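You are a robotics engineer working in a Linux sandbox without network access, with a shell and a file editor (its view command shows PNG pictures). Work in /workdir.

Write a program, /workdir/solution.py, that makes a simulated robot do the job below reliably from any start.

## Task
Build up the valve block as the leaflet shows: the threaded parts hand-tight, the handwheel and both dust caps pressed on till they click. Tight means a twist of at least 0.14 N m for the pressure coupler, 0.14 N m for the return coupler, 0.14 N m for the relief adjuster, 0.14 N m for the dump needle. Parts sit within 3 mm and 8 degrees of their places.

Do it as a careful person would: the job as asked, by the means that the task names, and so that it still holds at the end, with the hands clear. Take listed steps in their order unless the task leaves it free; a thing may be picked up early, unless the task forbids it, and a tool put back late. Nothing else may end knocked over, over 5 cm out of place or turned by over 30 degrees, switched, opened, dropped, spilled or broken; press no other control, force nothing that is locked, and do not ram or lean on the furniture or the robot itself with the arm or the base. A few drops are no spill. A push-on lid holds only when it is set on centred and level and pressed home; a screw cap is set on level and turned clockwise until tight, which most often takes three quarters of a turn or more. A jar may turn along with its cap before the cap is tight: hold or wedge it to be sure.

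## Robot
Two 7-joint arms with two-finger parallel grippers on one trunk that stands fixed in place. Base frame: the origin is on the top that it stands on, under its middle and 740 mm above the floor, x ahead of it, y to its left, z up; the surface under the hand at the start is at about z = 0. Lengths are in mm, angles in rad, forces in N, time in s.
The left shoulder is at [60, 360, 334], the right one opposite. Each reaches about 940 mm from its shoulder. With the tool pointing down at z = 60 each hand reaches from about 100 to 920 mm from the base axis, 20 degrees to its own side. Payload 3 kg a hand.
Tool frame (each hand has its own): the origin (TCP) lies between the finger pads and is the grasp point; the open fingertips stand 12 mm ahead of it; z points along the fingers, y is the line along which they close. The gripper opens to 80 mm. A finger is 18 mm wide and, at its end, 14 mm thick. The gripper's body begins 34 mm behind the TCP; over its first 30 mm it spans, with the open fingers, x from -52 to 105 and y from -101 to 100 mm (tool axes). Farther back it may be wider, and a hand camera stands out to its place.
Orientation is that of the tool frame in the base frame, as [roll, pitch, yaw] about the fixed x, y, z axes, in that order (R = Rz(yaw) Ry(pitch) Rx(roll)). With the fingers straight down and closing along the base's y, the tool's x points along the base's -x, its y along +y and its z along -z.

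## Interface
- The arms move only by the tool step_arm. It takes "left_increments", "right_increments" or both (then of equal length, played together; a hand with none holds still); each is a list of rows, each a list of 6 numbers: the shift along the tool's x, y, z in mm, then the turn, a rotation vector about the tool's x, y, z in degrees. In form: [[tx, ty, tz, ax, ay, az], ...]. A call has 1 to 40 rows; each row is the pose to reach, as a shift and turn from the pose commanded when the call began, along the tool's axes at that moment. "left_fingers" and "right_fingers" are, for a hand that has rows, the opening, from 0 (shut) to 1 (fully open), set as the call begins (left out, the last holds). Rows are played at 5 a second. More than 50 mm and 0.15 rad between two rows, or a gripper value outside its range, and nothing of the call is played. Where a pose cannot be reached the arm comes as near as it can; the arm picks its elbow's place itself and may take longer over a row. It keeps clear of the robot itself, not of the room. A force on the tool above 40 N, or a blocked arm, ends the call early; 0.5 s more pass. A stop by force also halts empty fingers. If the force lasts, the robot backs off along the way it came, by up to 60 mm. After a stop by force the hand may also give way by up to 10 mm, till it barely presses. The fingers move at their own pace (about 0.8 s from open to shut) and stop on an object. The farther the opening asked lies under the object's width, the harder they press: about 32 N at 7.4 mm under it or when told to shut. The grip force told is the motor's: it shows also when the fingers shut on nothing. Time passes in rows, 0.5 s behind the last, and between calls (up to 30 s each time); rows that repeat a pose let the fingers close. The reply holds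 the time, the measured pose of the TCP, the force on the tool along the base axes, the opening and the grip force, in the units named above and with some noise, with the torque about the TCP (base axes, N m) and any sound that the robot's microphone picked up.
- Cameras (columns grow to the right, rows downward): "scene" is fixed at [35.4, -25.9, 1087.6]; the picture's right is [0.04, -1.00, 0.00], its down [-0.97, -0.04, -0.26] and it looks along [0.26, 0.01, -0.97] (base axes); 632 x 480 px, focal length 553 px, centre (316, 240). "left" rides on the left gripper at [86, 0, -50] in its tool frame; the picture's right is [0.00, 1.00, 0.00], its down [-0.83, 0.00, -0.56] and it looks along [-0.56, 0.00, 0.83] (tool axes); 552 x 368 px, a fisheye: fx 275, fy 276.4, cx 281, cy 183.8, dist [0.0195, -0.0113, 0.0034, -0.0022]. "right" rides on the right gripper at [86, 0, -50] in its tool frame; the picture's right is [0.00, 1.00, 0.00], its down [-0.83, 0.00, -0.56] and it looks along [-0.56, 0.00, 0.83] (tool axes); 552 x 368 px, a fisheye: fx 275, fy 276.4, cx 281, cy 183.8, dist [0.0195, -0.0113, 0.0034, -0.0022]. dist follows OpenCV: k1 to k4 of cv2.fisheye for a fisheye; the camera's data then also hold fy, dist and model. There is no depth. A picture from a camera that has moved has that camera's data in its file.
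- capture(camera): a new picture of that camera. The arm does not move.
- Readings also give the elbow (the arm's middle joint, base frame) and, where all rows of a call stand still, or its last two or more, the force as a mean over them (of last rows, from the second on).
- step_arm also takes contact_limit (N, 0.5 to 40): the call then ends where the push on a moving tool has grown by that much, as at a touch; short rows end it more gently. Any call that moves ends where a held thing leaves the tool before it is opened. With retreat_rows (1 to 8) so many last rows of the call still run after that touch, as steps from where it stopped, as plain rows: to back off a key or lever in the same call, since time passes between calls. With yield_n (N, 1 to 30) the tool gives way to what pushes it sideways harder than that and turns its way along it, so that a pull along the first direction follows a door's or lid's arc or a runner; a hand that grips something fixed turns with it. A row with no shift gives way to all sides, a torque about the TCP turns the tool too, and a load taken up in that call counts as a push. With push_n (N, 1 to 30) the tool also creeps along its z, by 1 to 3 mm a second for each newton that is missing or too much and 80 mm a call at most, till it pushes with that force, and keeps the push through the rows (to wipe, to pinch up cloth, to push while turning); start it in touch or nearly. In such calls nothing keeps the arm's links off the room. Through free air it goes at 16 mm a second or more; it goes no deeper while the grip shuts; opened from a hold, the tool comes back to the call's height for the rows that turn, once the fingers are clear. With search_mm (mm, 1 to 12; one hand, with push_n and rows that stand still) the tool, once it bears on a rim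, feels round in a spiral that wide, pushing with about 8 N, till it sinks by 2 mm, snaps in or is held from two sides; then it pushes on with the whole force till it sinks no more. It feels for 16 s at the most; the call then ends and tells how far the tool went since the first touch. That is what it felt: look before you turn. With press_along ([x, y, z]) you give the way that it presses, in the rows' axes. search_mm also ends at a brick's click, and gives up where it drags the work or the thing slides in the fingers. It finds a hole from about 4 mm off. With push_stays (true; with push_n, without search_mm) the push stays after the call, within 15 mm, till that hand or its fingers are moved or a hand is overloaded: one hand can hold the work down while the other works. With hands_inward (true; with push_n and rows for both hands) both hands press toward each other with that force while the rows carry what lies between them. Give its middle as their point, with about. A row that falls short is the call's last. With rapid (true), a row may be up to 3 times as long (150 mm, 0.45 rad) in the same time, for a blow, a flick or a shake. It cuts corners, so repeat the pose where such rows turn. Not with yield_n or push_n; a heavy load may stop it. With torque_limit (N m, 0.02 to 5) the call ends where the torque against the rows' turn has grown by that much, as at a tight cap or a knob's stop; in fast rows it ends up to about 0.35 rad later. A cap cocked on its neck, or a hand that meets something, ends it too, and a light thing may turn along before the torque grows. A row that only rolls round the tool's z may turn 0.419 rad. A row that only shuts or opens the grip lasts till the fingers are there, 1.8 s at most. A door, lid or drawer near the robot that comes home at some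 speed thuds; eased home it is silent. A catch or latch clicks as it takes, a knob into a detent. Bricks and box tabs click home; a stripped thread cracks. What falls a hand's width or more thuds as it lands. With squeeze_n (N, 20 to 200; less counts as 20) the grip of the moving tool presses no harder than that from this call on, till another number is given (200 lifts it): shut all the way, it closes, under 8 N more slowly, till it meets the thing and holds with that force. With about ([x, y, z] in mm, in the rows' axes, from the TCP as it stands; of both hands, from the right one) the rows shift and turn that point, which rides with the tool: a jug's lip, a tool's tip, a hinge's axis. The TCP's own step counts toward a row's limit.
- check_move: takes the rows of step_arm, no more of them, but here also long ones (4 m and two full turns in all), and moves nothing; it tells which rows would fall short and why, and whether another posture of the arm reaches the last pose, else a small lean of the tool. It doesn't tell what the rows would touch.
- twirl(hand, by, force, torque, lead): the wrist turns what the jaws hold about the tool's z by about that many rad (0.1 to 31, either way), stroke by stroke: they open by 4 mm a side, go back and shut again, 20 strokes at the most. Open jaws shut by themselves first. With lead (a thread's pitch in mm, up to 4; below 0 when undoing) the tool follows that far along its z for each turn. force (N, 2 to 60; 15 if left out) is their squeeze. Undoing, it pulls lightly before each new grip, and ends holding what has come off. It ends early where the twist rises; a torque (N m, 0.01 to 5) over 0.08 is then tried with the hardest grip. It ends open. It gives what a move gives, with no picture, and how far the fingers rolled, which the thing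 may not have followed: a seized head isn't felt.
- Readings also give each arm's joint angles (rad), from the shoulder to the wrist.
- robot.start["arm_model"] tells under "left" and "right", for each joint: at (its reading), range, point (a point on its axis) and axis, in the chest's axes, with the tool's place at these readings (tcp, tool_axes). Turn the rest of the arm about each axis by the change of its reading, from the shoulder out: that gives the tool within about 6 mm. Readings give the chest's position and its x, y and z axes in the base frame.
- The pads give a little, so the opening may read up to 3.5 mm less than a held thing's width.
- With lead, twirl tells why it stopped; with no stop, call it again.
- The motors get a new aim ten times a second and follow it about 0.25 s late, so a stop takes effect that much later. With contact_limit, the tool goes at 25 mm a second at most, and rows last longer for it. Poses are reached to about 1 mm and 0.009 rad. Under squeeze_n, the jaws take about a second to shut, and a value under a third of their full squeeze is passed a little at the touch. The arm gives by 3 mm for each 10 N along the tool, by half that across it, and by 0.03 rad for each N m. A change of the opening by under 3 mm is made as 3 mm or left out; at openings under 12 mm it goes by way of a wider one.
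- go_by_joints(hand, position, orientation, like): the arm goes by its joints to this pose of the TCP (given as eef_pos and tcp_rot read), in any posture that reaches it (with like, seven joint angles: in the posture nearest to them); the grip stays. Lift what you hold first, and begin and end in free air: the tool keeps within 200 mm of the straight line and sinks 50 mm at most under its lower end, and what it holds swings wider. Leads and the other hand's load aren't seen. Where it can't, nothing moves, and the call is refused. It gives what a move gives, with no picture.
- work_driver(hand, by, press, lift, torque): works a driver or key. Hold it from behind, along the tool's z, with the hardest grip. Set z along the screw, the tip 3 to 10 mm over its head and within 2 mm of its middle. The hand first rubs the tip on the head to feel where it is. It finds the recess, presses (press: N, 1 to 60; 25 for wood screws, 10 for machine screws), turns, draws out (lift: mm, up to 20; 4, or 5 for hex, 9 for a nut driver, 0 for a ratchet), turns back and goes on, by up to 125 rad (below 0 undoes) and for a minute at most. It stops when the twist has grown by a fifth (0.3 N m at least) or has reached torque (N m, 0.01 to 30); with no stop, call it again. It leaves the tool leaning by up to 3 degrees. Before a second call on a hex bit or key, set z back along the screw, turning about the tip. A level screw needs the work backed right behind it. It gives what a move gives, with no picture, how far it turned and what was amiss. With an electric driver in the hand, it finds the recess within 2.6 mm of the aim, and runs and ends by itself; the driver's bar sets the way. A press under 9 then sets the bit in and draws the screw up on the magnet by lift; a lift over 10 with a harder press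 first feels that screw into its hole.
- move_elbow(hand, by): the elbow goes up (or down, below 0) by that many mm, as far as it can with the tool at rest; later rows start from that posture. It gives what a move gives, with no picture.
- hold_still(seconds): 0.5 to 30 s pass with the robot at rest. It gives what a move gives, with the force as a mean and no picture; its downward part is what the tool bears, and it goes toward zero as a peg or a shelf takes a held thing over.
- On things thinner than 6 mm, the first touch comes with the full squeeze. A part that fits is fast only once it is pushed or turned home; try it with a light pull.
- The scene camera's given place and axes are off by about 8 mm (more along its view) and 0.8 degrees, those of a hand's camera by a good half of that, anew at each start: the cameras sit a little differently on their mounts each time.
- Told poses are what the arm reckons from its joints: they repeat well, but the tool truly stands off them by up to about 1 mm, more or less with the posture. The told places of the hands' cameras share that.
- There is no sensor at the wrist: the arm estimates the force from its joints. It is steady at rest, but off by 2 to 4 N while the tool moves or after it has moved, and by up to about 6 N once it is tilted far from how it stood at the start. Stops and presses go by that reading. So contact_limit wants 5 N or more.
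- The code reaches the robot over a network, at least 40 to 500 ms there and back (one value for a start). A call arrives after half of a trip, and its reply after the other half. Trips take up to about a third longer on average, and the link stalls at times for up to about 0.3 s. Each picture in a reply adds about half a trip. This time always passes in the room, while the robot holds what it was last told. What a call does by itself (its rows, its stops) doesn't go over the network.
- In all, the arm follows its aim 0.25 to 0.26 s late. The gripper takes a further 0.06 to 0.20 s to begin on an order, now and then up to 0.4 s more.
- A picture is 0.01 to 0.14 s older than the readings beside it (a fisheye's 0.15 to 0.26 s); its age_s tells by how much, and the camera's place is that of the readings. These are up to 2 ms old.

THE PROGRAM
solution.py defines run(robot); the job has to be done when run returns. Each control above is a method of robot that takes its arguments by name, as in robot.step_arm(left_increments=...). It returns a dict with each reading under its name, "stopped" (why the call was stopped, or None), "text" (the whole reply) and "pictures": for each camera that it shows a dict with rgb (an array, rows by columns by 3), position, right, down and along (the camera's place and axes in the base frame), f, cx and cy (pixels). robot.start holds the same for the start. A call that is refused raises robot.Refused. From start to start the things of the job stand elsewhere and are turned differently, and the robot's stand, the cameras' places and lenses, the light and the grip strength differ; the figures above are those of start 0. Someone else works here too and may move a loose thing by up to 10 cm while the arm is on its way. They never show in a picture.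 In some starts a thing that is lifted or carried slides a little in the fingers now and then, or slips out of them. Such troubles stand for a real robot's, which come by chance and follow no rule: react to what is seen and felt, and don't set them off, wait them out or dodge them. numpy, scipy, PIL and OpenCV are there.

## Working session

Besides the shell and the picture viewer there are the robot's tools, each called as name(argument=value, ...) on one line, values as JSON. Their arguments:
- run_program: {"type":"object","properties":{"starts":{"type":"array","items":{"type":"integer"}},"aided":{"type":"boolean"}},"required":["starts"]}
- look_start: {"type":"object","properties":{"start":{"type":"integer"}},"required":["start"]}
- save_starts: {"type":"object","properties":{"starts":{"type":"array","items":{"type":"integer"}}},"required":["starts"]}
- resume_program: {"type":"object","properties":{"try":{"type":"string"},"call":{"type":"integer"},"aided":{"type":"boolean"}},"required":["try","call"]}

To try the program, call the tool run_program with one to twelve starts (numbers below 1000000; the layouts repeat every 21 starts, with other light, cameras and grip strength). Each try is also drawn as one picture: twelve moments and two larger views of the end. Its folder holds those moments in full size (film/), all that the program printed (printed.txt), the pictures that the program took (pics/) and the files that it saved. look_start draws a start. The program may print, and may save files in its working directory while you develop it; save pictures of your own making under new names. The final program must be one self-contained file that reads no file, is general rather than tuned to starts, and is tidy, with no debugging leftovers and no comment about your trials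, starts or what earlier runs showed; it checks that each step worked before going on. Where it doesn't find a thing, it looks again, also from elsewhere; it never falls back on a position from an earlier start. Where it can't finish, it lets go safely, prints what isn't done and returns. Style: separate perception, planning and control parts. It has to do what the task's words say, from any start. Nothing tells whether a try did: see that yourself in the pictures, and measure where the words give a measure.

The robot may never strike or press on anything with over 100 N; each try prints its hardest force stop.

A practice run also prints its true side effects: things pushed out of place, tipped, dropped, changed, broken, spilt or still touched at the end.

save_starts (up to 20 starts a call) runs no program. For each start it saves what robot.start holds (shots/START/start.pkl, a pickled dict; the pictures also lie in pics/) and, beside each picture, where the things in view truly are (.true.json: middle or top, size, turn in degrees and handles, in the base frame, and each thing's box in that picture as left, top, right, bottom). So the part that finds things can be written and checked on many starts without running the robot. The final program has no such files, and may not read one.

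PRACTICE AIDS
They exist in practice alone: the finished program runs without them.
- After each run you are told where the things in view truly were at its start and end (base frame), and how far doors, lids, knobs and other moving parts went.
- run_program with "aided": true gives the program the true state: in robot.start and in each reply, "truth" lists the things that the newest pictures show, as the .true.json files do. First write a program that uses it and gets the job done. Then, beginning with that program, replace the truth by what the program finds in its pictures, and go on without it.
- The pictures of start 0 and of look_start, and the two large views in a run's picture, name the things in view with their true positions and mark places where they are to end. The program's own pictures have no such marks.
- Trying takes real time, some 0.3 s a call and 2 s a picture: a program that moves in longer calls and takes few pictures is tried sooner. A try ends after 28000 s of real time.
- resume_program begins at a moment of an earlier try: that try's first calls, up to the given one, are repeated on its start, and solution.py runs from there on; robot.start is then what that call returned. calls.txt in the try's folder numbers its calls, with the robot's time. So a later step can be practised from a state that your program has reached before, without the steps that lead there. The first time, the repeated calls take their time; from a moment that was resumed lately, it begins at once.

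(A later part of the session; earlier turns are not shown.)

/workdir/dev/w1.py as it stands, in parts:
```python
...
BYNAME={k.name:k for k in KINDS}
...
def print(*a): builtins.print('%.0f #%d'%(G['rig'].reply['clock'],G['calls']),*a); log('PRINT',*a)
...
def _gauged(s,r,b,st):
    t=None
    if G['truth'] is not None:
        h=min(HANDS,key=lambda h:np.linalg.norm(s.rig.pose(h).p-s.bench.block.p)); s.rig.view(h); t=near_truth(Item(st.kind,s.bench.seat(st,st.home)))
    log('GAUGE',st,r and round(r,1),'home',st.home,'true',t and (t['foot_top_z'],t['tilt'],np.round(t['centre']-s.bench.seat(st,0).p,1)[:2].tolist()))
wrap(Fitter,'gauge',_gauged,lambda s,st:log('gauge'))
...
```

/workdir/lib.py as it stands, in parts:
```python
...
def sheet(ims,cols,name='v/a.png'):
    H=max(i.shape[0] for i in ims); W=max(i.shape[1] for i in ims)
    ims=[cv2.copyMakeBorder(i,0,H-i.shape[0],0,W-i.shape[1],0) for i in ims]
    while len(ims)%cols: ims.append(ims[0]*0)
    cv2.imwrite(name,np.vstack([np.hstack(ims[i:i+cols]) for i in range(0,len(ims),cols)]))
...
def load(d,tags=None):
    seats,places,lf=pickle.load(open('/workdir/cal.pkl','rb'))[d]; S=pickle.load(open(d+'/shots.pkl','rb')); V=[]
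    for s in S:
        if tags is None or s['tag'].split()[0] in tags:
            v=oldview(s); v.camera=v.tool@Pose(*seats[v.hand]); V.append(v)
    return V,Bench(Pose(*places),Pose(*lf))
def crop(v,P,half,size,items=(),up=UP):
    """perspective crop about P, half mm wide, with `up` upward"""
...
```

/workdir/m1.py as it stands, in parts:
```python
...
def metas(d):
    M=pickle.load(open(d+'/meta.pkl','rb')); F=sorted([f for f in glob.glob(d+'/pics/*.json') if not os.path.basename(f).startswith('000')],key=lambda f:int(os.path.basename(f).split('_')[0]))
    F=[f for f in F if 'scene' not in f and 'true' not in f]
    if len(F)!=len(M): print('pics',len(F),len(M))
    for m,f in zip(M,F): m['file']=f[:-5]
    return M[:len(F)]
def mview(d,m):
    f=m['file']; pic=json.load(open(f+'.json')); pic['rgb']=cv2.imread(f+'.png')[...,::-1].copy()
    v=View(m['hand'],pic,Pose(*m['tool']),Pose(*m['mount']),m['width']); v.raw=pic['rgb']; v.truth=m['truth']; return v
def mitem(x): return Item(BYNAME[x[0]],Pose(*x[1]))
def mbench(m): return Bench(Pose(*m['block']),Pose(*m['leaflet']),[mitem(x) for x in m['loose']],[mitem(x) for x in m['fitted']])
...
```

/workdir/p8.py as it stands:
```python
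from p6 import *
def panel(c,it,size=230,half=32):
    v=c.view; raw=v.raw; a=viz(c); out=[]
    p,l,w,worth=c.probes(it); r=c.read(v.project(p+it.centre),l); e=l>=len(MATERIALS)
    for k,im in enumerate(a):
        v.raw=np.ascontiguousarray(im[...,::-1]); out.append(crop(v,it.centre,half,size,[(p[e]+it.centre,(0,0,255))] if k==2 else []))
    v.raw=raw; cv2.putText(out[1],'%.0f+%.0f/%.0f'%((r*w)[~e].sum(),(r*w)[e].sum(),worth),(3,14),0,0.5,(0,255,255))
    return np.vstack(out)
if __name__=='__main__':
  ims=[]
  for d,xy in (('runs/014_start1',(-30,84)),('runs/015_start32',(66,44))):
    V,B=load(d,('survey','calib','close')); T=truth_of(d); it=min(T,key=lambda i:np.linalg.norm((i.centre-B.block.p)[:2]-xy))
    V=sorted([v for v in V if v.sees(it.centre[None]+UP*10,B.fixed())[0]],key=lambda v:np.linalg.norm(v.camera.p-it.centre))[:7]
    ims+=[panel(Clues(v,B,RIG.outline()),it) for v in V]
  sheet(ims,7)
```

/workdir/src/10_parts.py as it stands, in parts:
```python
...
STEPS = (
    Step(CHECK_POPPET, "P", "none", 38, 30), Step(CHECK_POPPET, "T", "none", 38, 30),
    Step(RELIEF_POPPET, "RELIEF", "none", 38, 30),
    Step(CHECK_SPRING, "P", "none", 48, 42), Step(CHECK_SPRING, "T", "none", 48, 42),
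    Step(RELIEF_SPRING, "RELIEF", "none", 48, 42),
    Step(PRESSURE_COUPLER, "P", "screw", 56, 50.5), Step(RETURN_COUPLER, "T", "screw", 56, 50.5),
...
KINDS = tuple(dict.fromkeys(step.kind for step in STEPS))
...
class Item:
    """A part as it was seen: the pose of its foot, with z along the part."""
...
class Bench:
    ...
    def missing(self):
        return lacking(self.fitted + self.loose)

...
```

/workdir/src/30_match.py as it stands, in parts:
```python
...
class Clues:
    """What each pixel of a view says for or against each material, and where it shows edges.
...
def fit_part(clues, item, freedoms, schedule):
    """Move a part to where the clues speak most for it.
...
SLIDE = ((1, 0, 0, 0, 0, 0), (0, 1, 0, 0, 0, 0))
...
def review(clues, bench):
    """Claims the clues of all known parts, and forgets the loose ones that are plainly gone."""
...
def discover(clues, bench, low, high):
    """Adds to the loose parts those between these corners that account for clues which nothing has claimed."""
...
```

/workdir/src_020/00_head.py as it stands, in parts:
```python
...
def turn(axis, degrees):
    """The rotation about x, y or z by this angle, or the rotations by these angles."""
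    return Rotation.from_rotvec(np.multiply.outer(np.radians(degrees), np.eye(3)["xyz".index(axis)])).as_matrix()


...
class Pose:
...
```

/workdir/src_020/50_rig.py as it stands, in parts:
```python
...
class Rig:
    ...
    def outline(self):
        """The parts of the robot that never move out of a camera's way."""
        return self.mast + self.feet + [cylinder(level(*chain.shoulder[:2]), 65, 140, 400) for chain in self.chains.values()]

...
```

```bash
cd /workdir; for d in runs/024*; do echo $d; grep -h "DROPPED\|FOUND\|unseen" $d/log.txt | sed "s/.*DROPPED {'name': //; s/'size': \[[^]]*\], //; s/'centre': //; s/.*FOUND/   ->/; s/'//g; s/foot_top_z/z/" | awk '/->/{print p, $0; next}{p=$0}' | sed 's/ \+/ /g; s/ttilt[0-9]*//g; s/\.0\([],]\)/\1/g' | grep -v "tilt: 0, .*tilt0.0 m0.[4-9]" | cut -c1-220; done; grep -B6 -A3 "!!\|40 N\|above" runs/024_start18/log.txt | grep -v "refused" | cut -c1-250 | head -30
```

```text
runs/024_start11
relief adjuster, [291, -206, 40], yaw: -90, tilt: 90, z: [20, 60]} -> [relief adjuster c[ 291.8 -206. 40. ] tilt90.0 m0.66 s4534 ERR[0.8 0. 0. ] ]
pressure coupler, [231, -207, 57], yaw: -122, tilt: 0, z: [24, 90]} -> []
return coupler, [240, -181, 52], yaw: -88, tilt: 0, z: [24, 80]} -> [relief adjuster c[ 289.8 -205.4 40. ] tilt90.0 m0.55 s1504 ERR[-1.2 0.6 0. ] , return coupler c[ 239.2 -180.6 52. ] tilt0.0 m0.23 s879 ERR[-0.8 0.4 0. 
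dump needle, [264, -348, 12], yaw: -76, tilt: 90, z: [-6, 30]} -> [dump needle c[ 263.2 -348. 12. ] tilt90.0 m0.48 s2700 ERR[-0.8 -0. 0. ] ]
relief spring, [306, 159, 8], yaw: -101, tilt: 90, z: [0, 17]} -> [check spring c[264.2 127. 26. ] tilt0.0 m0.39 s780 ERR[0.2 1. 0. ] , relief spring c[306.8 159.4 8.3] tilt90.0 m0.78 s2318 ERR[0.8 0.4 0.3] ]
check spring, [293, -316, 16], yaw: -111, tilt: 180, z: [0, 32]} -> [dump needle c[ 264. -348. 12.] tilt90.0 m0.00 s0 ERR[0. 0. 0.] , check spring c[ 293. -315.6 16. ] tilt0.0 m0.57 s1388 ERR[0. 0.4 0. ] ]
relief poppet, [450, -110, 7], yaw: 130, tilt: 98, z: [-7, 21]} -> [relief poppet c[ 450.4 -110. 7.4] tilt98.0 m0.60 s1846 ERR[0.4 0. 0.4] ]
check poppet, [355, 67, 31], yaw: -93, tilt: 0, z: [10, 52]} -> [check poppet c[355. 67.4 31. ] tilt0.0 m0.28 s457 ERR[0. 0.4 0. ] ]
runs/024_start15
pressure dust cap, [451, -4, 15], yaw: 163, tilt: 90, z: [-6, 37]} -> [relief poppet c[414. -20. 21.] tilt0.0 m0.68 s1686 ERR[0. 1. 0.] , pressure dust cap c[450.6 -3.6 15.2] tilt90.0 m0.86 s3613 ERR[-0.4 0.4 0.2] ]
relief adjuster, [166, -290, 16], yaw: 106, tilt: 90, z: [-3, 35]} -> [relief adjuster c[ 165.6 -290. 16. ] tilt90.0 m0.69 s4075 ERR[-0.4 0. 0. ] ]
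pressure coupler, [253, -6, 34], yaw: -168, tilt: 88, z: [13, 56]} -> [pressure coupler c[252.6 -5.6 35. ] tilt90.0 m0.54 s4638 ERR[-0.4 0.4 1. ] ]
dump needle, [194, -574, 12], yaw: -123, tilt: 90, z: [-6, 30]} -> [dump needle c[ 192.8 -572.8 12. ] tilt90.0 m0.48 s2793 ERR[-1.2 1.2 0. ] ]
relief spring, [258, 41, 28], yaw: -87, tilt: 90, z: [19, 38]} -> [pressure coupler c[253. -6. 15.] tilt90.0 m0.00 s0 ERR[ 0. 0. -19.] , relief spring c[258.4 41.4 28.3] tilt90.0 m0.49 s1712 ERR[0.4 0.4 0.3] , pressure c
check spring, [319, -65, 26], yaw: -99, tilt: 0, z: [10, 42]} -> [check spring c[315.8 -74.8 16.8] tilt90.0 m0.14 s242 ERR[-3.2 -9.8 -9.2] ]
relief poppet, [172, -143, 7], yaw: -47, tilt: 98, z: [-6, 20]} -> [return coupler c[ 150.4 -190. 13. ] tilt97.0 m0.49 s2932 ERR[0.4 0. 0. ] , relief poppet c[ 172.4 -142.6 7.4] tilt98.0 m0.60 s1954 ERR[0.4 0.4 0.4] ]
check poppet, [436, -178, 6], yaw: -85, tilt: 97, z: [-6, 18]} -> [check poppet c[ 436.4 -177.6 6. ] tilt97.0 m0.43 s1228 ERR[0.4 0.4 0. ] ]
runs/024_start18
pressure dust cap, [304, -332, 9], yaw: -166, tilt: 180, z: [0, 18]} -> [return coupler c[ 329.6 -376.5 28. ] tilt0.0 m0.37 s1972 ERR[-0.4 0.5 0. ] , pressure dust cap c[ 303.2 -332. 9. ] tilt0.0 m0.91 s3898 ERR[-0.8 0. 
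relief adjuster, [429, -506, 16], yaw: -65, tilt: 90, z: [0, 32]} -> [relief adjuster c[ 428.2 -505.6 16. ] tilt90.0 m0.64 s4263 ERR[-0.8 0.4 0. ] ]
pressure coupler, [397, 132, 15], yaw: 44, tilt: 90, z: [-7, 36]} -> [relief spring c[348.4 131.1 26. ] tilt0.0 m0.82 s2020 ERR[0.4 0.1 0. ] , pressure coupler c[397.8 130.8 15. ] tilt90.0 m0.63 s6522 ERR[ 0.8 -1.2 0. ] 
return coupler, [286, -330, 13], yaw: -89, tilt: 96, z: [-10, 36]} -> [return coupler c[ 284.8 -328.8 13. ] tilt97.0 m0.49 s3582 ERR[-1.2 1.2 0. ] ]
dump needle, [369, 254, 12], yaw: 37, tilt: 90, z: [-6, 30]} -> [dump needle c[368.2 254. 12. ] tilt90.0 m0.48 s2645 ERR[-0.8 0. 0. ] ]
relief poppet, [413, 367, 7], yaw: 154, tilt: 98, z: [-7, 22]} -> [relief poppet c[412.6 366.6 7.4] tilt98.0 m0.63 s2079 ERR[-0.4 -0.4 0.4] ]
check poppet, [336, 405, 6], yaw: -159, tilt: 97, z: [-6, 18]} -> [check poppet c[336. 404.6 6. ] tilt97.0 m0.52 s1460 ERR[ 0. -0.4 0. ] ]
runs/024_start3
return dust cap, [244, -436, 36], yaw: 8, tilt: 180, z: [24, 47]} -> [return coupler c[ 191.8 -438.9 28. ] tilt0.0 m0.31 s1585 ERR[-0.2 0.1 0. ] , return dust cap c[ 243.6 -436. 35.5] tilt0.0 m0.74 s2253 ERR[-0.4 0. -0.5
dump handwheel, [343, -182, 80], yaw: 156, tilt: 90, z: [52, 108]} -> [dump handwheel c[ 343.4 -182.8 80. ] tilt90.0 m0.78 s4530 ERR[ 0.4 -0.8 0. ] ]
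relief adjuster, [479, -66, 16], yaw: -75, tilt: 90, z: [-7, 38]} -> [relief adjuster c[479.8 -66.4 16. ] tilt90.0 m0.74 s4797 ERR[ 0.8 -0.4 0. ] ]
pressure coupler, [295, 150, 28], yaw: -178, tilt: 125, z: [-9, 64]} -> [check spring c[294.6 182.3 16. ] tilt0.0 m0.49 s1240 ERR[-1.4 -1.7 0. ] , relief poppet c[293.8 150.4 27.4] tilt98.0 m0.50 s1427 ERR[ 59.8 -82.6 6.
return coupler, [465, -98, 13], yaw: 79, tilt: 96, z: [-10, 36]} -> [relief adjuster c[479. -66. 16.] tilt90.0 m0.00 s0 ERR[ 1. -6. 0.] , return coupler c[465.4 -98.8 13. ] tilt97.0 m0.40 s2506 ERR[ 0.4 -0.8 0. ] ]
dump needle, [239, 183, 12], yaw: -1, tilt: 90, z: [-6, 30]} -> [relief poppet c[234.2 233.1 21. ] tilt0.0 m0.65 s1658 ERR[0.2 0.1 0. ] , check spring c[294.6 182.3 16. ] tilt0.0 m0.49 s1240 ERR[-1.4 -1.7 0. ] , dump nee
relief spring, [113, -6, 8], yaw: -92, tilt: 90, z: [-2, 19]} -> [check spring c[130.6 2.3 16. ] tilt0.0 m0.58 s1388 ERR[ 8.6 -11.7 0. ] , relief spring c[113.4 -4.8 8.3] tilt90.0 m0.53 s1275 ERR[0.4 1.2 0.3] , check spr
check spring, [311, -411, 31], yaw: 74, tilt: 90, z: [23, 39]} -> [check spring c[ 311.4 -410.6 30.8] tilt90.0 m0.52 s1325 ERR[ 0.4 0.4 -0.2] ]
relief poppet, [332, -311, 7], yaw: 64, tilt: 98, z: [-8, 22]} -> [relief poppet c[ 332.4 -311. 7.4] tilt98.0 m0.60 s1936 ERR[0.4 0. 0.4] ]
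check poppet, [284, 235, 21], yaw: 29, tilt: 0, z: [0, 42]} -> [check poppet c[283.4 234.3 21. ] tilt0.0 m0.36 s796 ERR[-0.6 -0.7 0. ] ]
runs/024_start37
relief adjuster, [398, 121, 19], yaw: -37, tilt: 180, z: [0, 38]} -> [return dust cap c[409.6 98. 11.5] tilt0.0 m0.87 s3745 ERR[-2.4 2. -0.5] , relief adjuster c[398.8 117.8 19. ] tilt0.0 m0.30 s1497 ERR[ 0.8 -3.2 0. ] ]
return dust cap, [350, -228, 13], yaw: -97, tilt: 90, z: [-4, 29]} -> [relief spring c[ 321.4 -187.5 26. ] tilt0.0 m0.82 s2295 ERR[-0.6 0.5 0. ] , return dust cap c[ 349.2 -227.6 11.5] tilt0.0 m0.68 s2679 ERR[-0.8 0.4 -1
pressure coupler, [321, 213, 34], yaw: -1, tilt: 88, z: [12, 56]} -> [pressure coupler c[320.6 212.6 35. ] tilt90.0 m0.58 s5512 ERR[-0.4 -0.4 1. ] ]
return coupler, [276, -473, 13], yaw: 128, tilt: 96, z: [-3, 30]} -> [return coupler c[ 276. -473. 13.] tilt97.0 m0.46 s3320 ERR[0. 0. 0.] ]
dump needle, [256, -352, 34], yaw: -116, tilt: 90, z: [16, 51]} -> [dump needle c[ 255.6 -351.2 36. ] tilt90.0 m0.24 s901 ERR[-0.4 0.8 2. ] ]
relief spring, [304, -322, 32], yaw: 27, tilt: 90, z: [23, 41]} -> [relief spring c[ 304. -322.4 32.3] tilt90.0 m0.61 s2136 ERR[ 0. -0.4 0.3] , dump needle c[ 255.6 -350.8 36. ] tilt90.0 m0.28 s869 ERR[-0.4 1.2 2. ] ]
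check spring, [414, -49, 7], yaw: 104, tilt: 90, z: [-2, 16]} -> [relief poppet c[407. -35.5 21. ] tilt0.0 m0.69 s1867 ERR[ 1. -0.5 0. ] , check spring c[414. -48.6 6.8] tilt90.0 m0.44 s987 ERR[ 0. 0.4 -0.2] ]
check poppet, [424, 55, 6], yaw: -50, tilt: 97, z: [-6, 18]} -> [check poppet c[424. 54.6 6. ] tilt97.0 m0.47 s1299 ERR[-0. -0.4 0. ] ]
runs/024_start5
pressure dust cap, [342, -168, 9], yaw: -173, tilt: 180, z: [0, 18]} -> [pressure dust cap c[ 341.6 -168.4 9. ] tilt0.0 m0.90 s4080 ERR[-0.4 -0.4 0. ] , relief adjuster c[ 333.2 -199.2 16. ] tilt90.0 m0.50 s2864 ERR[ 3.2
return dust cap, [32, -152, 13], yaw: 55, tilt: 90, z: [-1, 26]} -> [return dust cap c[ 32.4 -150.8 11.5] tilt0.0 m0.67 s2430 ERR[ 0.4 1.2 -1.5] ]
pressure coupler, [239, 87, 15], yaw: -79, tilt: 90, z: [-5, 35]} -> [pressure coupler c[240.2 87.4 15. ] tilt90.0 m0.63 s5746 ERR[1.2 0.4 0. ] ]
dump needle, [139, -111, 12], yaw: -141, tilt: 90, z: [0, 24]} -> [dump needle c[ 140.6 -109.8 12. ] tilt90.0 m0.46 s2611 ERR[1.6 1.2 0. ] ]
relief spring, [314, 152, 68], yaw: 92, tilt: 90, z: [57, 80]} -> [relief spring c[314. 151.6 68.3] tilt90.0 m0.67 s1950 ERR[ 0. -0.4 0.3] ]
check spring, [391, 475, 7], yaw: 86, tilt: 90, z: [-2, 16]} -> [check spring c[390.6 475.4 6.8] tilt90.0 m0.46 s1251 ERR[-0.4 0.4 -0.2] ]
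relief poppet, [349, 658, 7], yaw: 125, tilt: 98, z: [-5, 19]} -> [relief poppet c[348.6 658.4 7.4] tilt98.0 m0.59 s1930 ERR[-0.4 0.4 0.4] ]
check poppet, [401, 219, 6], yaw: 0, tilt: 97, z: [-5, 17]} -> [check poppet c[401. 219. 6.] tilt97.0 m0.44 s1234 ERR[-0. -0. 0.] ]
  375.1 #237     step_arm left [402.9 282.3 108.2] yaw-40 w 38.9 F [-0.8, 0.0, -0.7] M [0.04, -0.2, 0.18]   
  376.5 #238     step_arm left [369.5 252.4 123.3] yaw-40 w 44.8 F [-1.5, -0.7, 0.1] M [0.17, -0.12, 0.09] {'heard': 'thud'}  
  380.4 #240     step_arm left [369.6 252.4 123.2] yaw-41 w 79.7 F [-1.5, -0.7, 0.0] M [0.16, -0.12, 0.09]   
  381.5 #242 DROPPED {'name': 'dump handwheel', 'centre': [403.0, 282.0, 9.0], 'size': [40.0, 40.0, 17.0], 'yaw': -150.0, 'tilt': 0, 'foot_top_z': [0.0, 17.0]}
  410.0 #262 FOUND ['dump handwheel c[402.6 281.2   8.5] tilt0.0 m0.83 s5923 ERR[-0.4 -0.8 -0.5] ttilt0']
  410.0 #262 ===== relief adjuster
  431.4 #277 inspect relief adjuster c[ 206.8 -368.5   19. ] tilt0.0 m0.60 s3081 ERR[-0.2  0.5  0. ] ttilt0
  431.4 #277 plan ('left', 'pitch 20>20', 'w32.0 o52.8 cost 1.7 1.9 tot 6.0', 'to', [480.0, 390.0, 35.0]) cpu 42
--
  443.0 #285 LOWERED short -0.0 miss [-0.  -0.2  0. ]
  444.8 #286     step_arm left [ 206.  -369.    34.1] yaw35 w 31.1 F [0.0, 0.3, 0.7] M [0.09, 0.08, 0.19]   
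  447.2 #287     step_arm left [ 232.  -351.7  117.4] yaw35 w 31.1 F [-1.6, 0.9, -1.6] M [-0.05, -0.26, 0.24]   
  448.5 #288     step_arm left [ 244.3 -312.6  132.4] yaw35 w 37.3 F [-0.6, 0.3, 1.0] M [0.09, 0.01, 0.1]   
  452.3 #290     step_arm left [ 244.5 -312.8  132.1] yaw35 w 79.9 F [-1.1, 0.6, 0.8] M [0.04, -0.03, 0.11]   
  453.5 #292 DROPPED {'name': 'relief adjuster', 'centre': [232.0, -349.0, 19.0], 'size': [32.0, 32.0, 38.0], 'yaw': -155.0, 'tilt': 0, 'foot_top_z': [0.0, 38.0]}
  486.3 #314 FOUND ['relief adjuster c[ 230.8 -348.6   19. ] tilt0.0 m0.62 s3622 ERR[-1.2  0.4  0. ] ttilt0']
  486.3 #314 ===== pressure dust cap
--
  655.3 #418     step_arm left [426.  294.3 107.8] yaw29 w 39.2 F [-1.2, 0.3, -1.5] M [-0.08, -0.07, 0.25]   
  656.5 #419     step_arm left [393.  309.2 123.3] yaw29 w 45.2 F [-0.6, 1.5, -1.1] M [-0.15, -0.04, 0.15]   
  660.4 #421     step_arm left [393.2 309.2 123.1] yaw29 w 79.9 F [-0.5, 1.5, -1.0] M [-0.15, -0.04, 0.15]   
  661.5 #423 DROPPED {'name': 'dump handwheel', 'centre': [422.0, 296.0, 9.0], 'size': [40.0, 40.0, 17.0], 'yaw': -150.0, 'tilt': 0, 'foot_top_z': [0.0, 17.0]}
  687.7 #442 FOUND ['dump handwheel c[421.6 295.6   8.5] tilt0.0 m0.84 s5916 ERR[-0.4 -0.4 -0.5] ttilt0']
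  687.7 #442 ===== relief adjuster
  709.5 #455 inspect relief adjuster c[ 231.2 -348.2   19. ] tilt0.0 m0.58 s2198 ERR[-0.8  0.8  0. ] ttilt0
  709.5 #455 plan ('left', 'pitch 19>19', 'w32.0 o52.8 cost 1.0 2.0 tot 4.9', 'to', [480.0, 420.0, 35.0]) cpu 70
--
  887.8 #558     step_arm right [ 339.9 -377.3   84.5] yaw-0 w 43.6 F [-1.6, -2.9, -0.9] M [0.25, 0.01, 0.19]   
  889.0 #560 confirm return coupler c[ 327.6 -378.    28. ] tilt0.0 m0.42 s2408 ERR[-0.4  0.   0.1] ttilt0
  890.2 #561     step_arm right [ 339.  -378.    79.9] yaw-0 w 43.6 F [-1.3, -2.7, -0.4] M [0.33, 0.03, 0.14]   
```

```bash
cd /workdir && cat > b1.py <<'E'
# benchmark cases: (dir, metas, truth of the part)
from m1 import *
from itertools import groupby
def cases(dirs):
    out=[]
    for d in dirs:
        M=metas(d)
        for i,m in enumerate(M): m['d']=d
        for tag,g in groupby(M,key=lambda m:m['tag']):
            g=list(g)
            if tag.startswith('/drop'):
                name=tag[6:]; g=g[:2]
            elif tag.endswith('/inspect'): name=None; g=g[-2:]
            else: continue
            if len(g)<2: continue
            # the part nearest to where the views look
            cams=[Pose(*m['tool'])@Pose(*m['mount']) for m in g]; T=[t for m in g for t in m['truth'] if (name is None and m['step'] is not None and t['name']==STEPS[m['step']].kind.name) or t['name']==name]
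            T=[t for t in T if not any(np.linalg.norm(mitem(x).centre-t['centre'])<6 for x in g[-1]['fitted'])]
            if not T: continue
            miss=lambda t:sum(np.linalg.norm(np.cross(c.z,t['centre']-c.p)) for c in cams)
            t=min(T,key=miss)
            if miss(t)<130: out.append((d,g,t))
    return out
def prepare(case):
    d,g,t=case; B=mbench(g[-1]); c=np.array(t['centre']); V=[mview(d,m) for m in g]
    B.loose=[i for i in B.loose if np.linalg.norm((i.centre-c)[:2])>18 and i.match is not None]
    allT=[x for m in g for x in m['truth']]
    B.loose=[i for i in B.loose if not(i.kind.name==t['name'] and not any(np.linalg.norm(i.centre-x['centre'])<12 for x in allT if x['name']==t['name']))]
    return V,B,c,BYNAME[t['name']]
if __name__=='__main__':
    C=cases(sorted(glob.glob('runs/024*'))+sorted(glob.glob('runs/020*'))+sorted(glob.glob('runs/022*')))
    pickle.dump(C,open('cases.pkl','wb')); print(len(C))
    S=[c for c in C if c[2]['tilt']>5 and c[2]['name'] in('pressure dust cap','return dust cap','dump handwheel') or c[2]['tilt']>110 and c[2]['name']!='check spring']
    ims=[]
    for c in S[:11]:
        V,B,p,k=prepare(c); print(c[0],c[2]); ims.append(np.vstack([crop(v,p,36,180) for v in V]))
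    sheet(ims,8)
E
OMP_NUM_THREADS=1 python b1.py
```

```text
294
runs/024_start15 {'name': 'pressure dust cap', 'centre': [451.0, -4.0, 15.0], 'size': [30.0, 30.0, 18.0], 'yaw': 163.0, 'tilt': 90, 'foot_top_z': [-6.0, 37.0]}
runs/024_start18 {'name': 'pressure dust cap', 'centre': [304.0, -332.0, 9.0], 'size': [30.0, 30.0, 18.0], 'yaw': -166.0, 'tilt': 180, 'foot_top_z': [0.0, 18.0]}
runs/024_start3 {'name': 'return dust cap', 'centre': [244.0, -436.0, 36.0], 'size': [25.0, 25.0, 23.0], 'yaw': 8.0, 'tilt': 180, 'foot_top_z': [24.0, 47.0]}
runs/024_start3 {'name': 'dump handwheel', 'centre': [343.0, -182.0, 80.0], 'size': [40.0, 40.0, 17.0], 'yaw': 156.0, 'tilt': 90, 'foot_top_z': [52.0, 108.0]}
runs/024_start3 {'name': 'pressure coupler', 'centre': [295.0, 150.0, 28.0], 'size': [30.0, 31.0, 66.0], 'yaw': -178.0, 'tilt': 125, 'foot_top_z': [-9.0, 64.0]}
runs/024_start37 {'name': 'relief adjuster', 'centre': [398.0, 121.0, 19.0], 'size': [32.0, 32.0, 38.0], 'yaw': -37.0, 'tilt': 180, 'foot_top_z': [0.0, 38.0]}
runs/024_start37 {'name': 'return dust cap', 'centre': [350.0, -228.0, 13.0], 'size': [25.0, 25.0, 23.0], 'yaw': -97.0, 'tilt': 90, 'foot_top_z': [-4.0, 29.0]}
runs/024_start5 {'name': 'pressure dust cap', 'centre': [342.0, -168.0, 9.0], 'size': [30.0, 30.0, 18.0], 'yaw': -173.0, 'tilt': 180, 'foot_top_z': [0.0, 18.0]}
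runs/024_start5 {'name': 'return dust cap', 'centre': [32.0, -152.0, 13.0], 'size': [25.0, 25.0, 23.0], 'yaw': 55.0, 'tilt': 90, 'foot_top_z': [-1.0, 26.0]}
runs/020_start1 {'name': 'relief adjuster', 'centre': [375.0, -197.0, 24.0], 'size': [32.0, 32.0, 38.0], 'yaw': -65.0, 'tilt': 137, 'foot_top_z': [-5.0, 53.0]}
runs/020_start1 {'name': 'relief adjuster', 'centre': [375.0, -197.0, 24.0], 'size': [32.0, 32.0, 38.0], 'yaw': -65.0, 'tilt': 137, 'foot_top_z': [-5.0, 53.0]}
```

View /workdir/v/a.png

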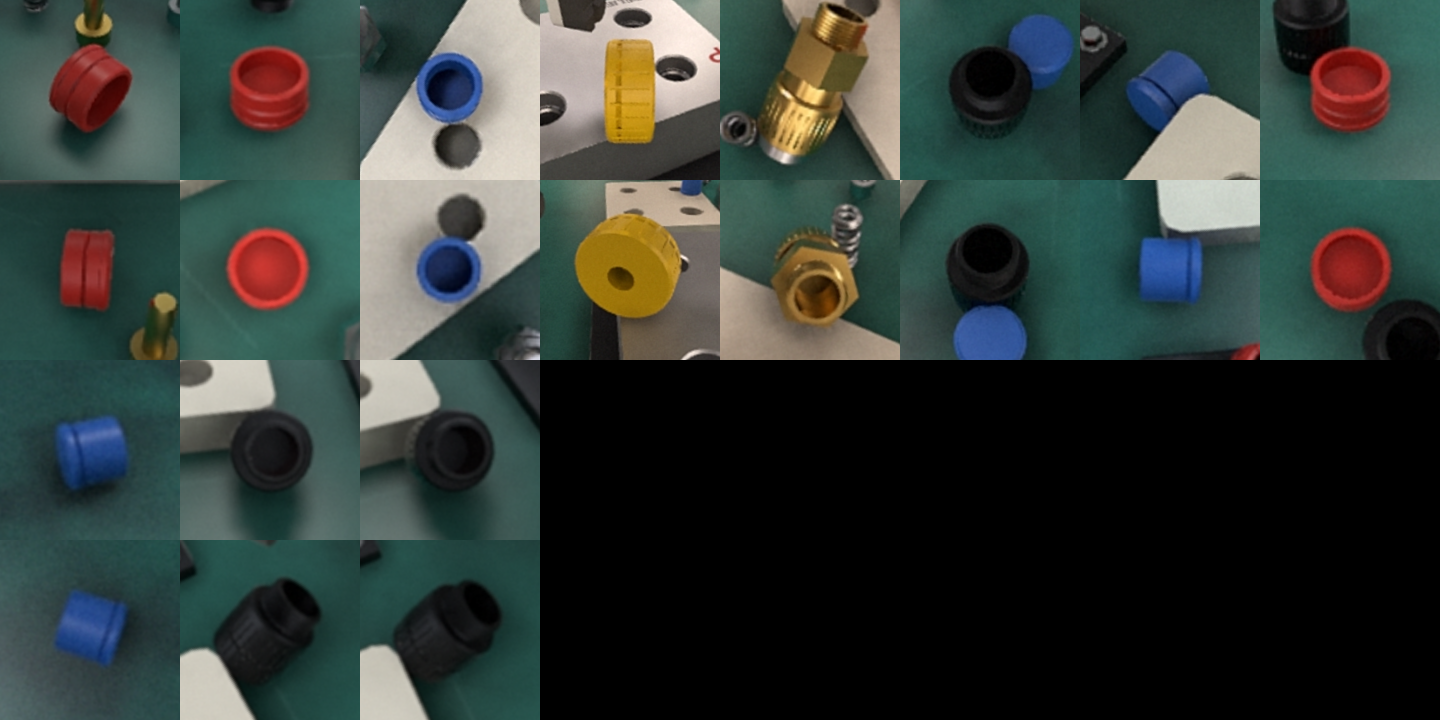

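```bash
cd /workdir && cat > b2.py <<'E'
from b1 import *
from multiprocessing import Pool
C=pickle.load(open('cases.pkl','rb'))
def one(i):
    c=C[i]; V,B,p,k=prepare(c); t=c[2]; t0=time.process_time()
    clues=[Clues(v,B,RIG.outline()) for v in V]; review(clues,B); n=list(B.loose)
    if k not in B.missing(): B.loose.remove(min([x for x in B.loose if x.kind is k],key=lambda x:np.linalg.norm(x.centre-p)))
    discover(clues,B,p-30,p+30)
    there=[x for x in B.loose if x not in n and np.linalg.norm(x.centre-p)<25]; it=min(there,key=lambda x:(x.kind is not k,np.linalg.norm(x.centre-p)),default=None)
    tt=t['tilt'] if not k.reversible else min(t['tilt'],180-t['tilt'])
    if it is None: return i,'NONE',0,99,0,time.process_time()-t0
    tilt=it.tilt if not k.reversible else min(it.tilt,180-it.tilt)
    err=np.linalg.norm(it.centre-p)
    return i,('KIND '+it.kind.name if it.kind is not k else 'TILT' if abs(tilt-tt)>9 else 'FAR' if err>2.6 else 'ok'),it.match,err,it.tilt,time.process_time()-t0
if __name__=='__main__':
    idx=[i for i in range(len(C)) if eval(sys.argv[1],dict(i=i,t=C[i][2],d=C[i][0]))] if len(sys.argv)>1 else range(len(C))
    R=Pool(2).map(one,idx,4)
    for i,s,m,e,tilt,dt in R:
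        if s!='ok' or m<0.3: t=C[i][2]; print(i,C[i][0][5:],t['name'],t['centre'],t['tilt'],'->',s,'m%.2f e%.1f tilt%.0f'%(m,e,tilt))
    print(len(R),'bad',sum(r[1]!='ok' for r in R),'cpu %.2f'%np.mean([r[-1] for r in R]))
    for k in KINDS:
        S=[r for r in R if C[r[0]][2]['name']==k.name and r[1]=='ok']
        if S: print(k.name,len(S),np.percentile([r[2] for r in S],[0,25,50,100]),'err %.2f'%np.mean([r[3] for r in S]))
E
time OMP_NUM_THREADS=1 python b2.py
```

```text
7 024_start11 pressure coupler [231.0, -207.0, 57.0] 0 -> ok m0.26 e0.9 tilt0
8 024_start11 return coupler [240.0, -181.0, 52.0] 0 -> ok m0.25 e0.9 tilt0
13 024_start11 check poppet [355.0, 67.0, 31.0] 0 -> ok m0.30 e0.4 tilt0
21 024_start15 check spring [319.0, -65.0, 26.0] 0 -> TILT m0.22 e21.4 tilt90
28 024_start18 pressure dust cap [304.0, -332.0, 9.0] 180 -> TILT m0.90 e0.8 tilt0
34 024_start18 dump needle [369.0, 254.0, 12.0] 90 -> KIND return coupler m0.39 e1.6 tilt97
39 024_start3 return dust cap [244.0, -436.0, 36.0] 180 -> TILT m0.73 e0.8 tilt0
43 024_start3 pressure coupler [295.0, 150.0, 28.0] 125 -> KIND relief poppet m0.43 e21.6 tilt98
52 024_start37 relief adjuster [398.0, 121.0, 19.0] 180 -> TILT m0.27 e6.0 tilt0
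57 024_start37 dump needle [256.0, -352.0, 34.0] 90 -> ok m0.28 e2.2 tilt90
59 024_start37 check spring [414.0, -49.0, 7.0] 90 -> KIND relief poppet m0.52 e21.4 tilt0
64 024_start5 pressure dust cap [342.0, -168.0, 9.0] 180 -> TILT m0.88 e0.6 tilt0
65 024_start5 return dust cap [32.0, -152.0, 13.0] 90 -> TILT m0.66 e1.6 tilt0
80 020_start1 check spring [264.0, 50.0, 26.0] 0 -> NONE m0.00 e99.0 tilt0
81 020_start1 check spring [264.0, 50.0, 26.0] 0 -> ok m0.26 e0.6 tilt0
88 020_start1 relief adjuster [375.0, -197.0, 24.0] 137 -> TILT m0.44 e8.4 tilt90
89 020_start1 relief adjuster [375.0, -197.0, 24.0] 137 -> TILT m0.47 e8.5 tilt90
90 020_start1 relief adjuster [375.0, -197.0, 24.0] 137 -> TILT m0.47 e8.1 tilt90
163 020_start20 check poppet [187.0, 448.0, 21.0] 0 -> ok m0.29 e1.3 tilt0
252 022_start4 return coupler [309.0, -193.0, 38.0] 0 -> NONE m0.00 e99.0 tilt0
253 022_start4 return coupler [309.0, -193.0, 38.0] 0 -> TILT m0.19 e17.9 tilt97
255 022_start6 check poppet [355.0, 130.0, 31.0] 0 -> ok m0.27 e1.6 tilt0
294 bad 15 cpu 0.54
check poppet 39 [0.27 0.39 0.43 0.53] err 0.54
relief poppet 27 [0.53 0.6  0.64 0.73] err 0.61
check spring 34 [0.26 0.53 0.55 0.61] err 0.59
relief spring 22 [0.33 0.67 0.77 0.81] err 0.70
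pressure coupler 26 [0.26 0.59 0.6  0.69] err 0.77
return coupler 24 [0.25 0.37 0.42 0.57] err 0.69
relief adjuster 23 [0.34 0.63 0.65 0.73] err 0.55
dump needle 22 [0.28 0.43 0.47 0.53] err 0.87
dump handwheel 25 [0.77 0.83 0.84 0.86] err 0.87
pressure dust cap 21 [0.82 0.85 0.86 0.87] err 0.59
return dust cap 16 [0.74 0.83 0.85 0.87] err 0.71
real	1m25.095s
user	2m44.927s
sys	0m1.234s
```

```bash
cd /workdir && cat > b3.py <<'E'
from b1 import *
C=pickle.load(open('cases.pkl','rb')); ims=[]
for i in map(int,sys.argv[1:]):
    V,B,p,k=prepare(C[i]); t=C[i][2]; clues=[Clues(v,B,RIG.outline()) for v in V]; review(clues,B)
    opts=[Item(k,Pose(p-R[:,2]*k.height/2,R)) for R in [turn('z',y)@turn('y',t['tilt']) for y in (range(0,360,10) if 5<t['tilt']<175 else [0])]]
    it=max((fit_part(clues,o,SLIDE,((0.5,1),)) for o in opts),key=lambda x:x.support); print(i,it.match,it.support)
    ims+=[panel(c,it,190,k.size*1.5) for c in clues]
sheet(ims,8)
E
OMP_NUM_THREADS=1 python b3.py 21 80 81 34 59 7 8 255
```

```text
21 0.42630660966957384 522.3840942382812
80 0.1856280490133322 94.02226161956787
81 0.2556711938850457 231.98501586914062
34 0.4621449200906615 1403.1119384765625
59 0.42602564926926667 646.1876525878906
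7 0.26672650672633375 987.2402496337891
8 0.22899948222860997 451.4991760253906
255 0.16376045517736865 97.50057029724121
```

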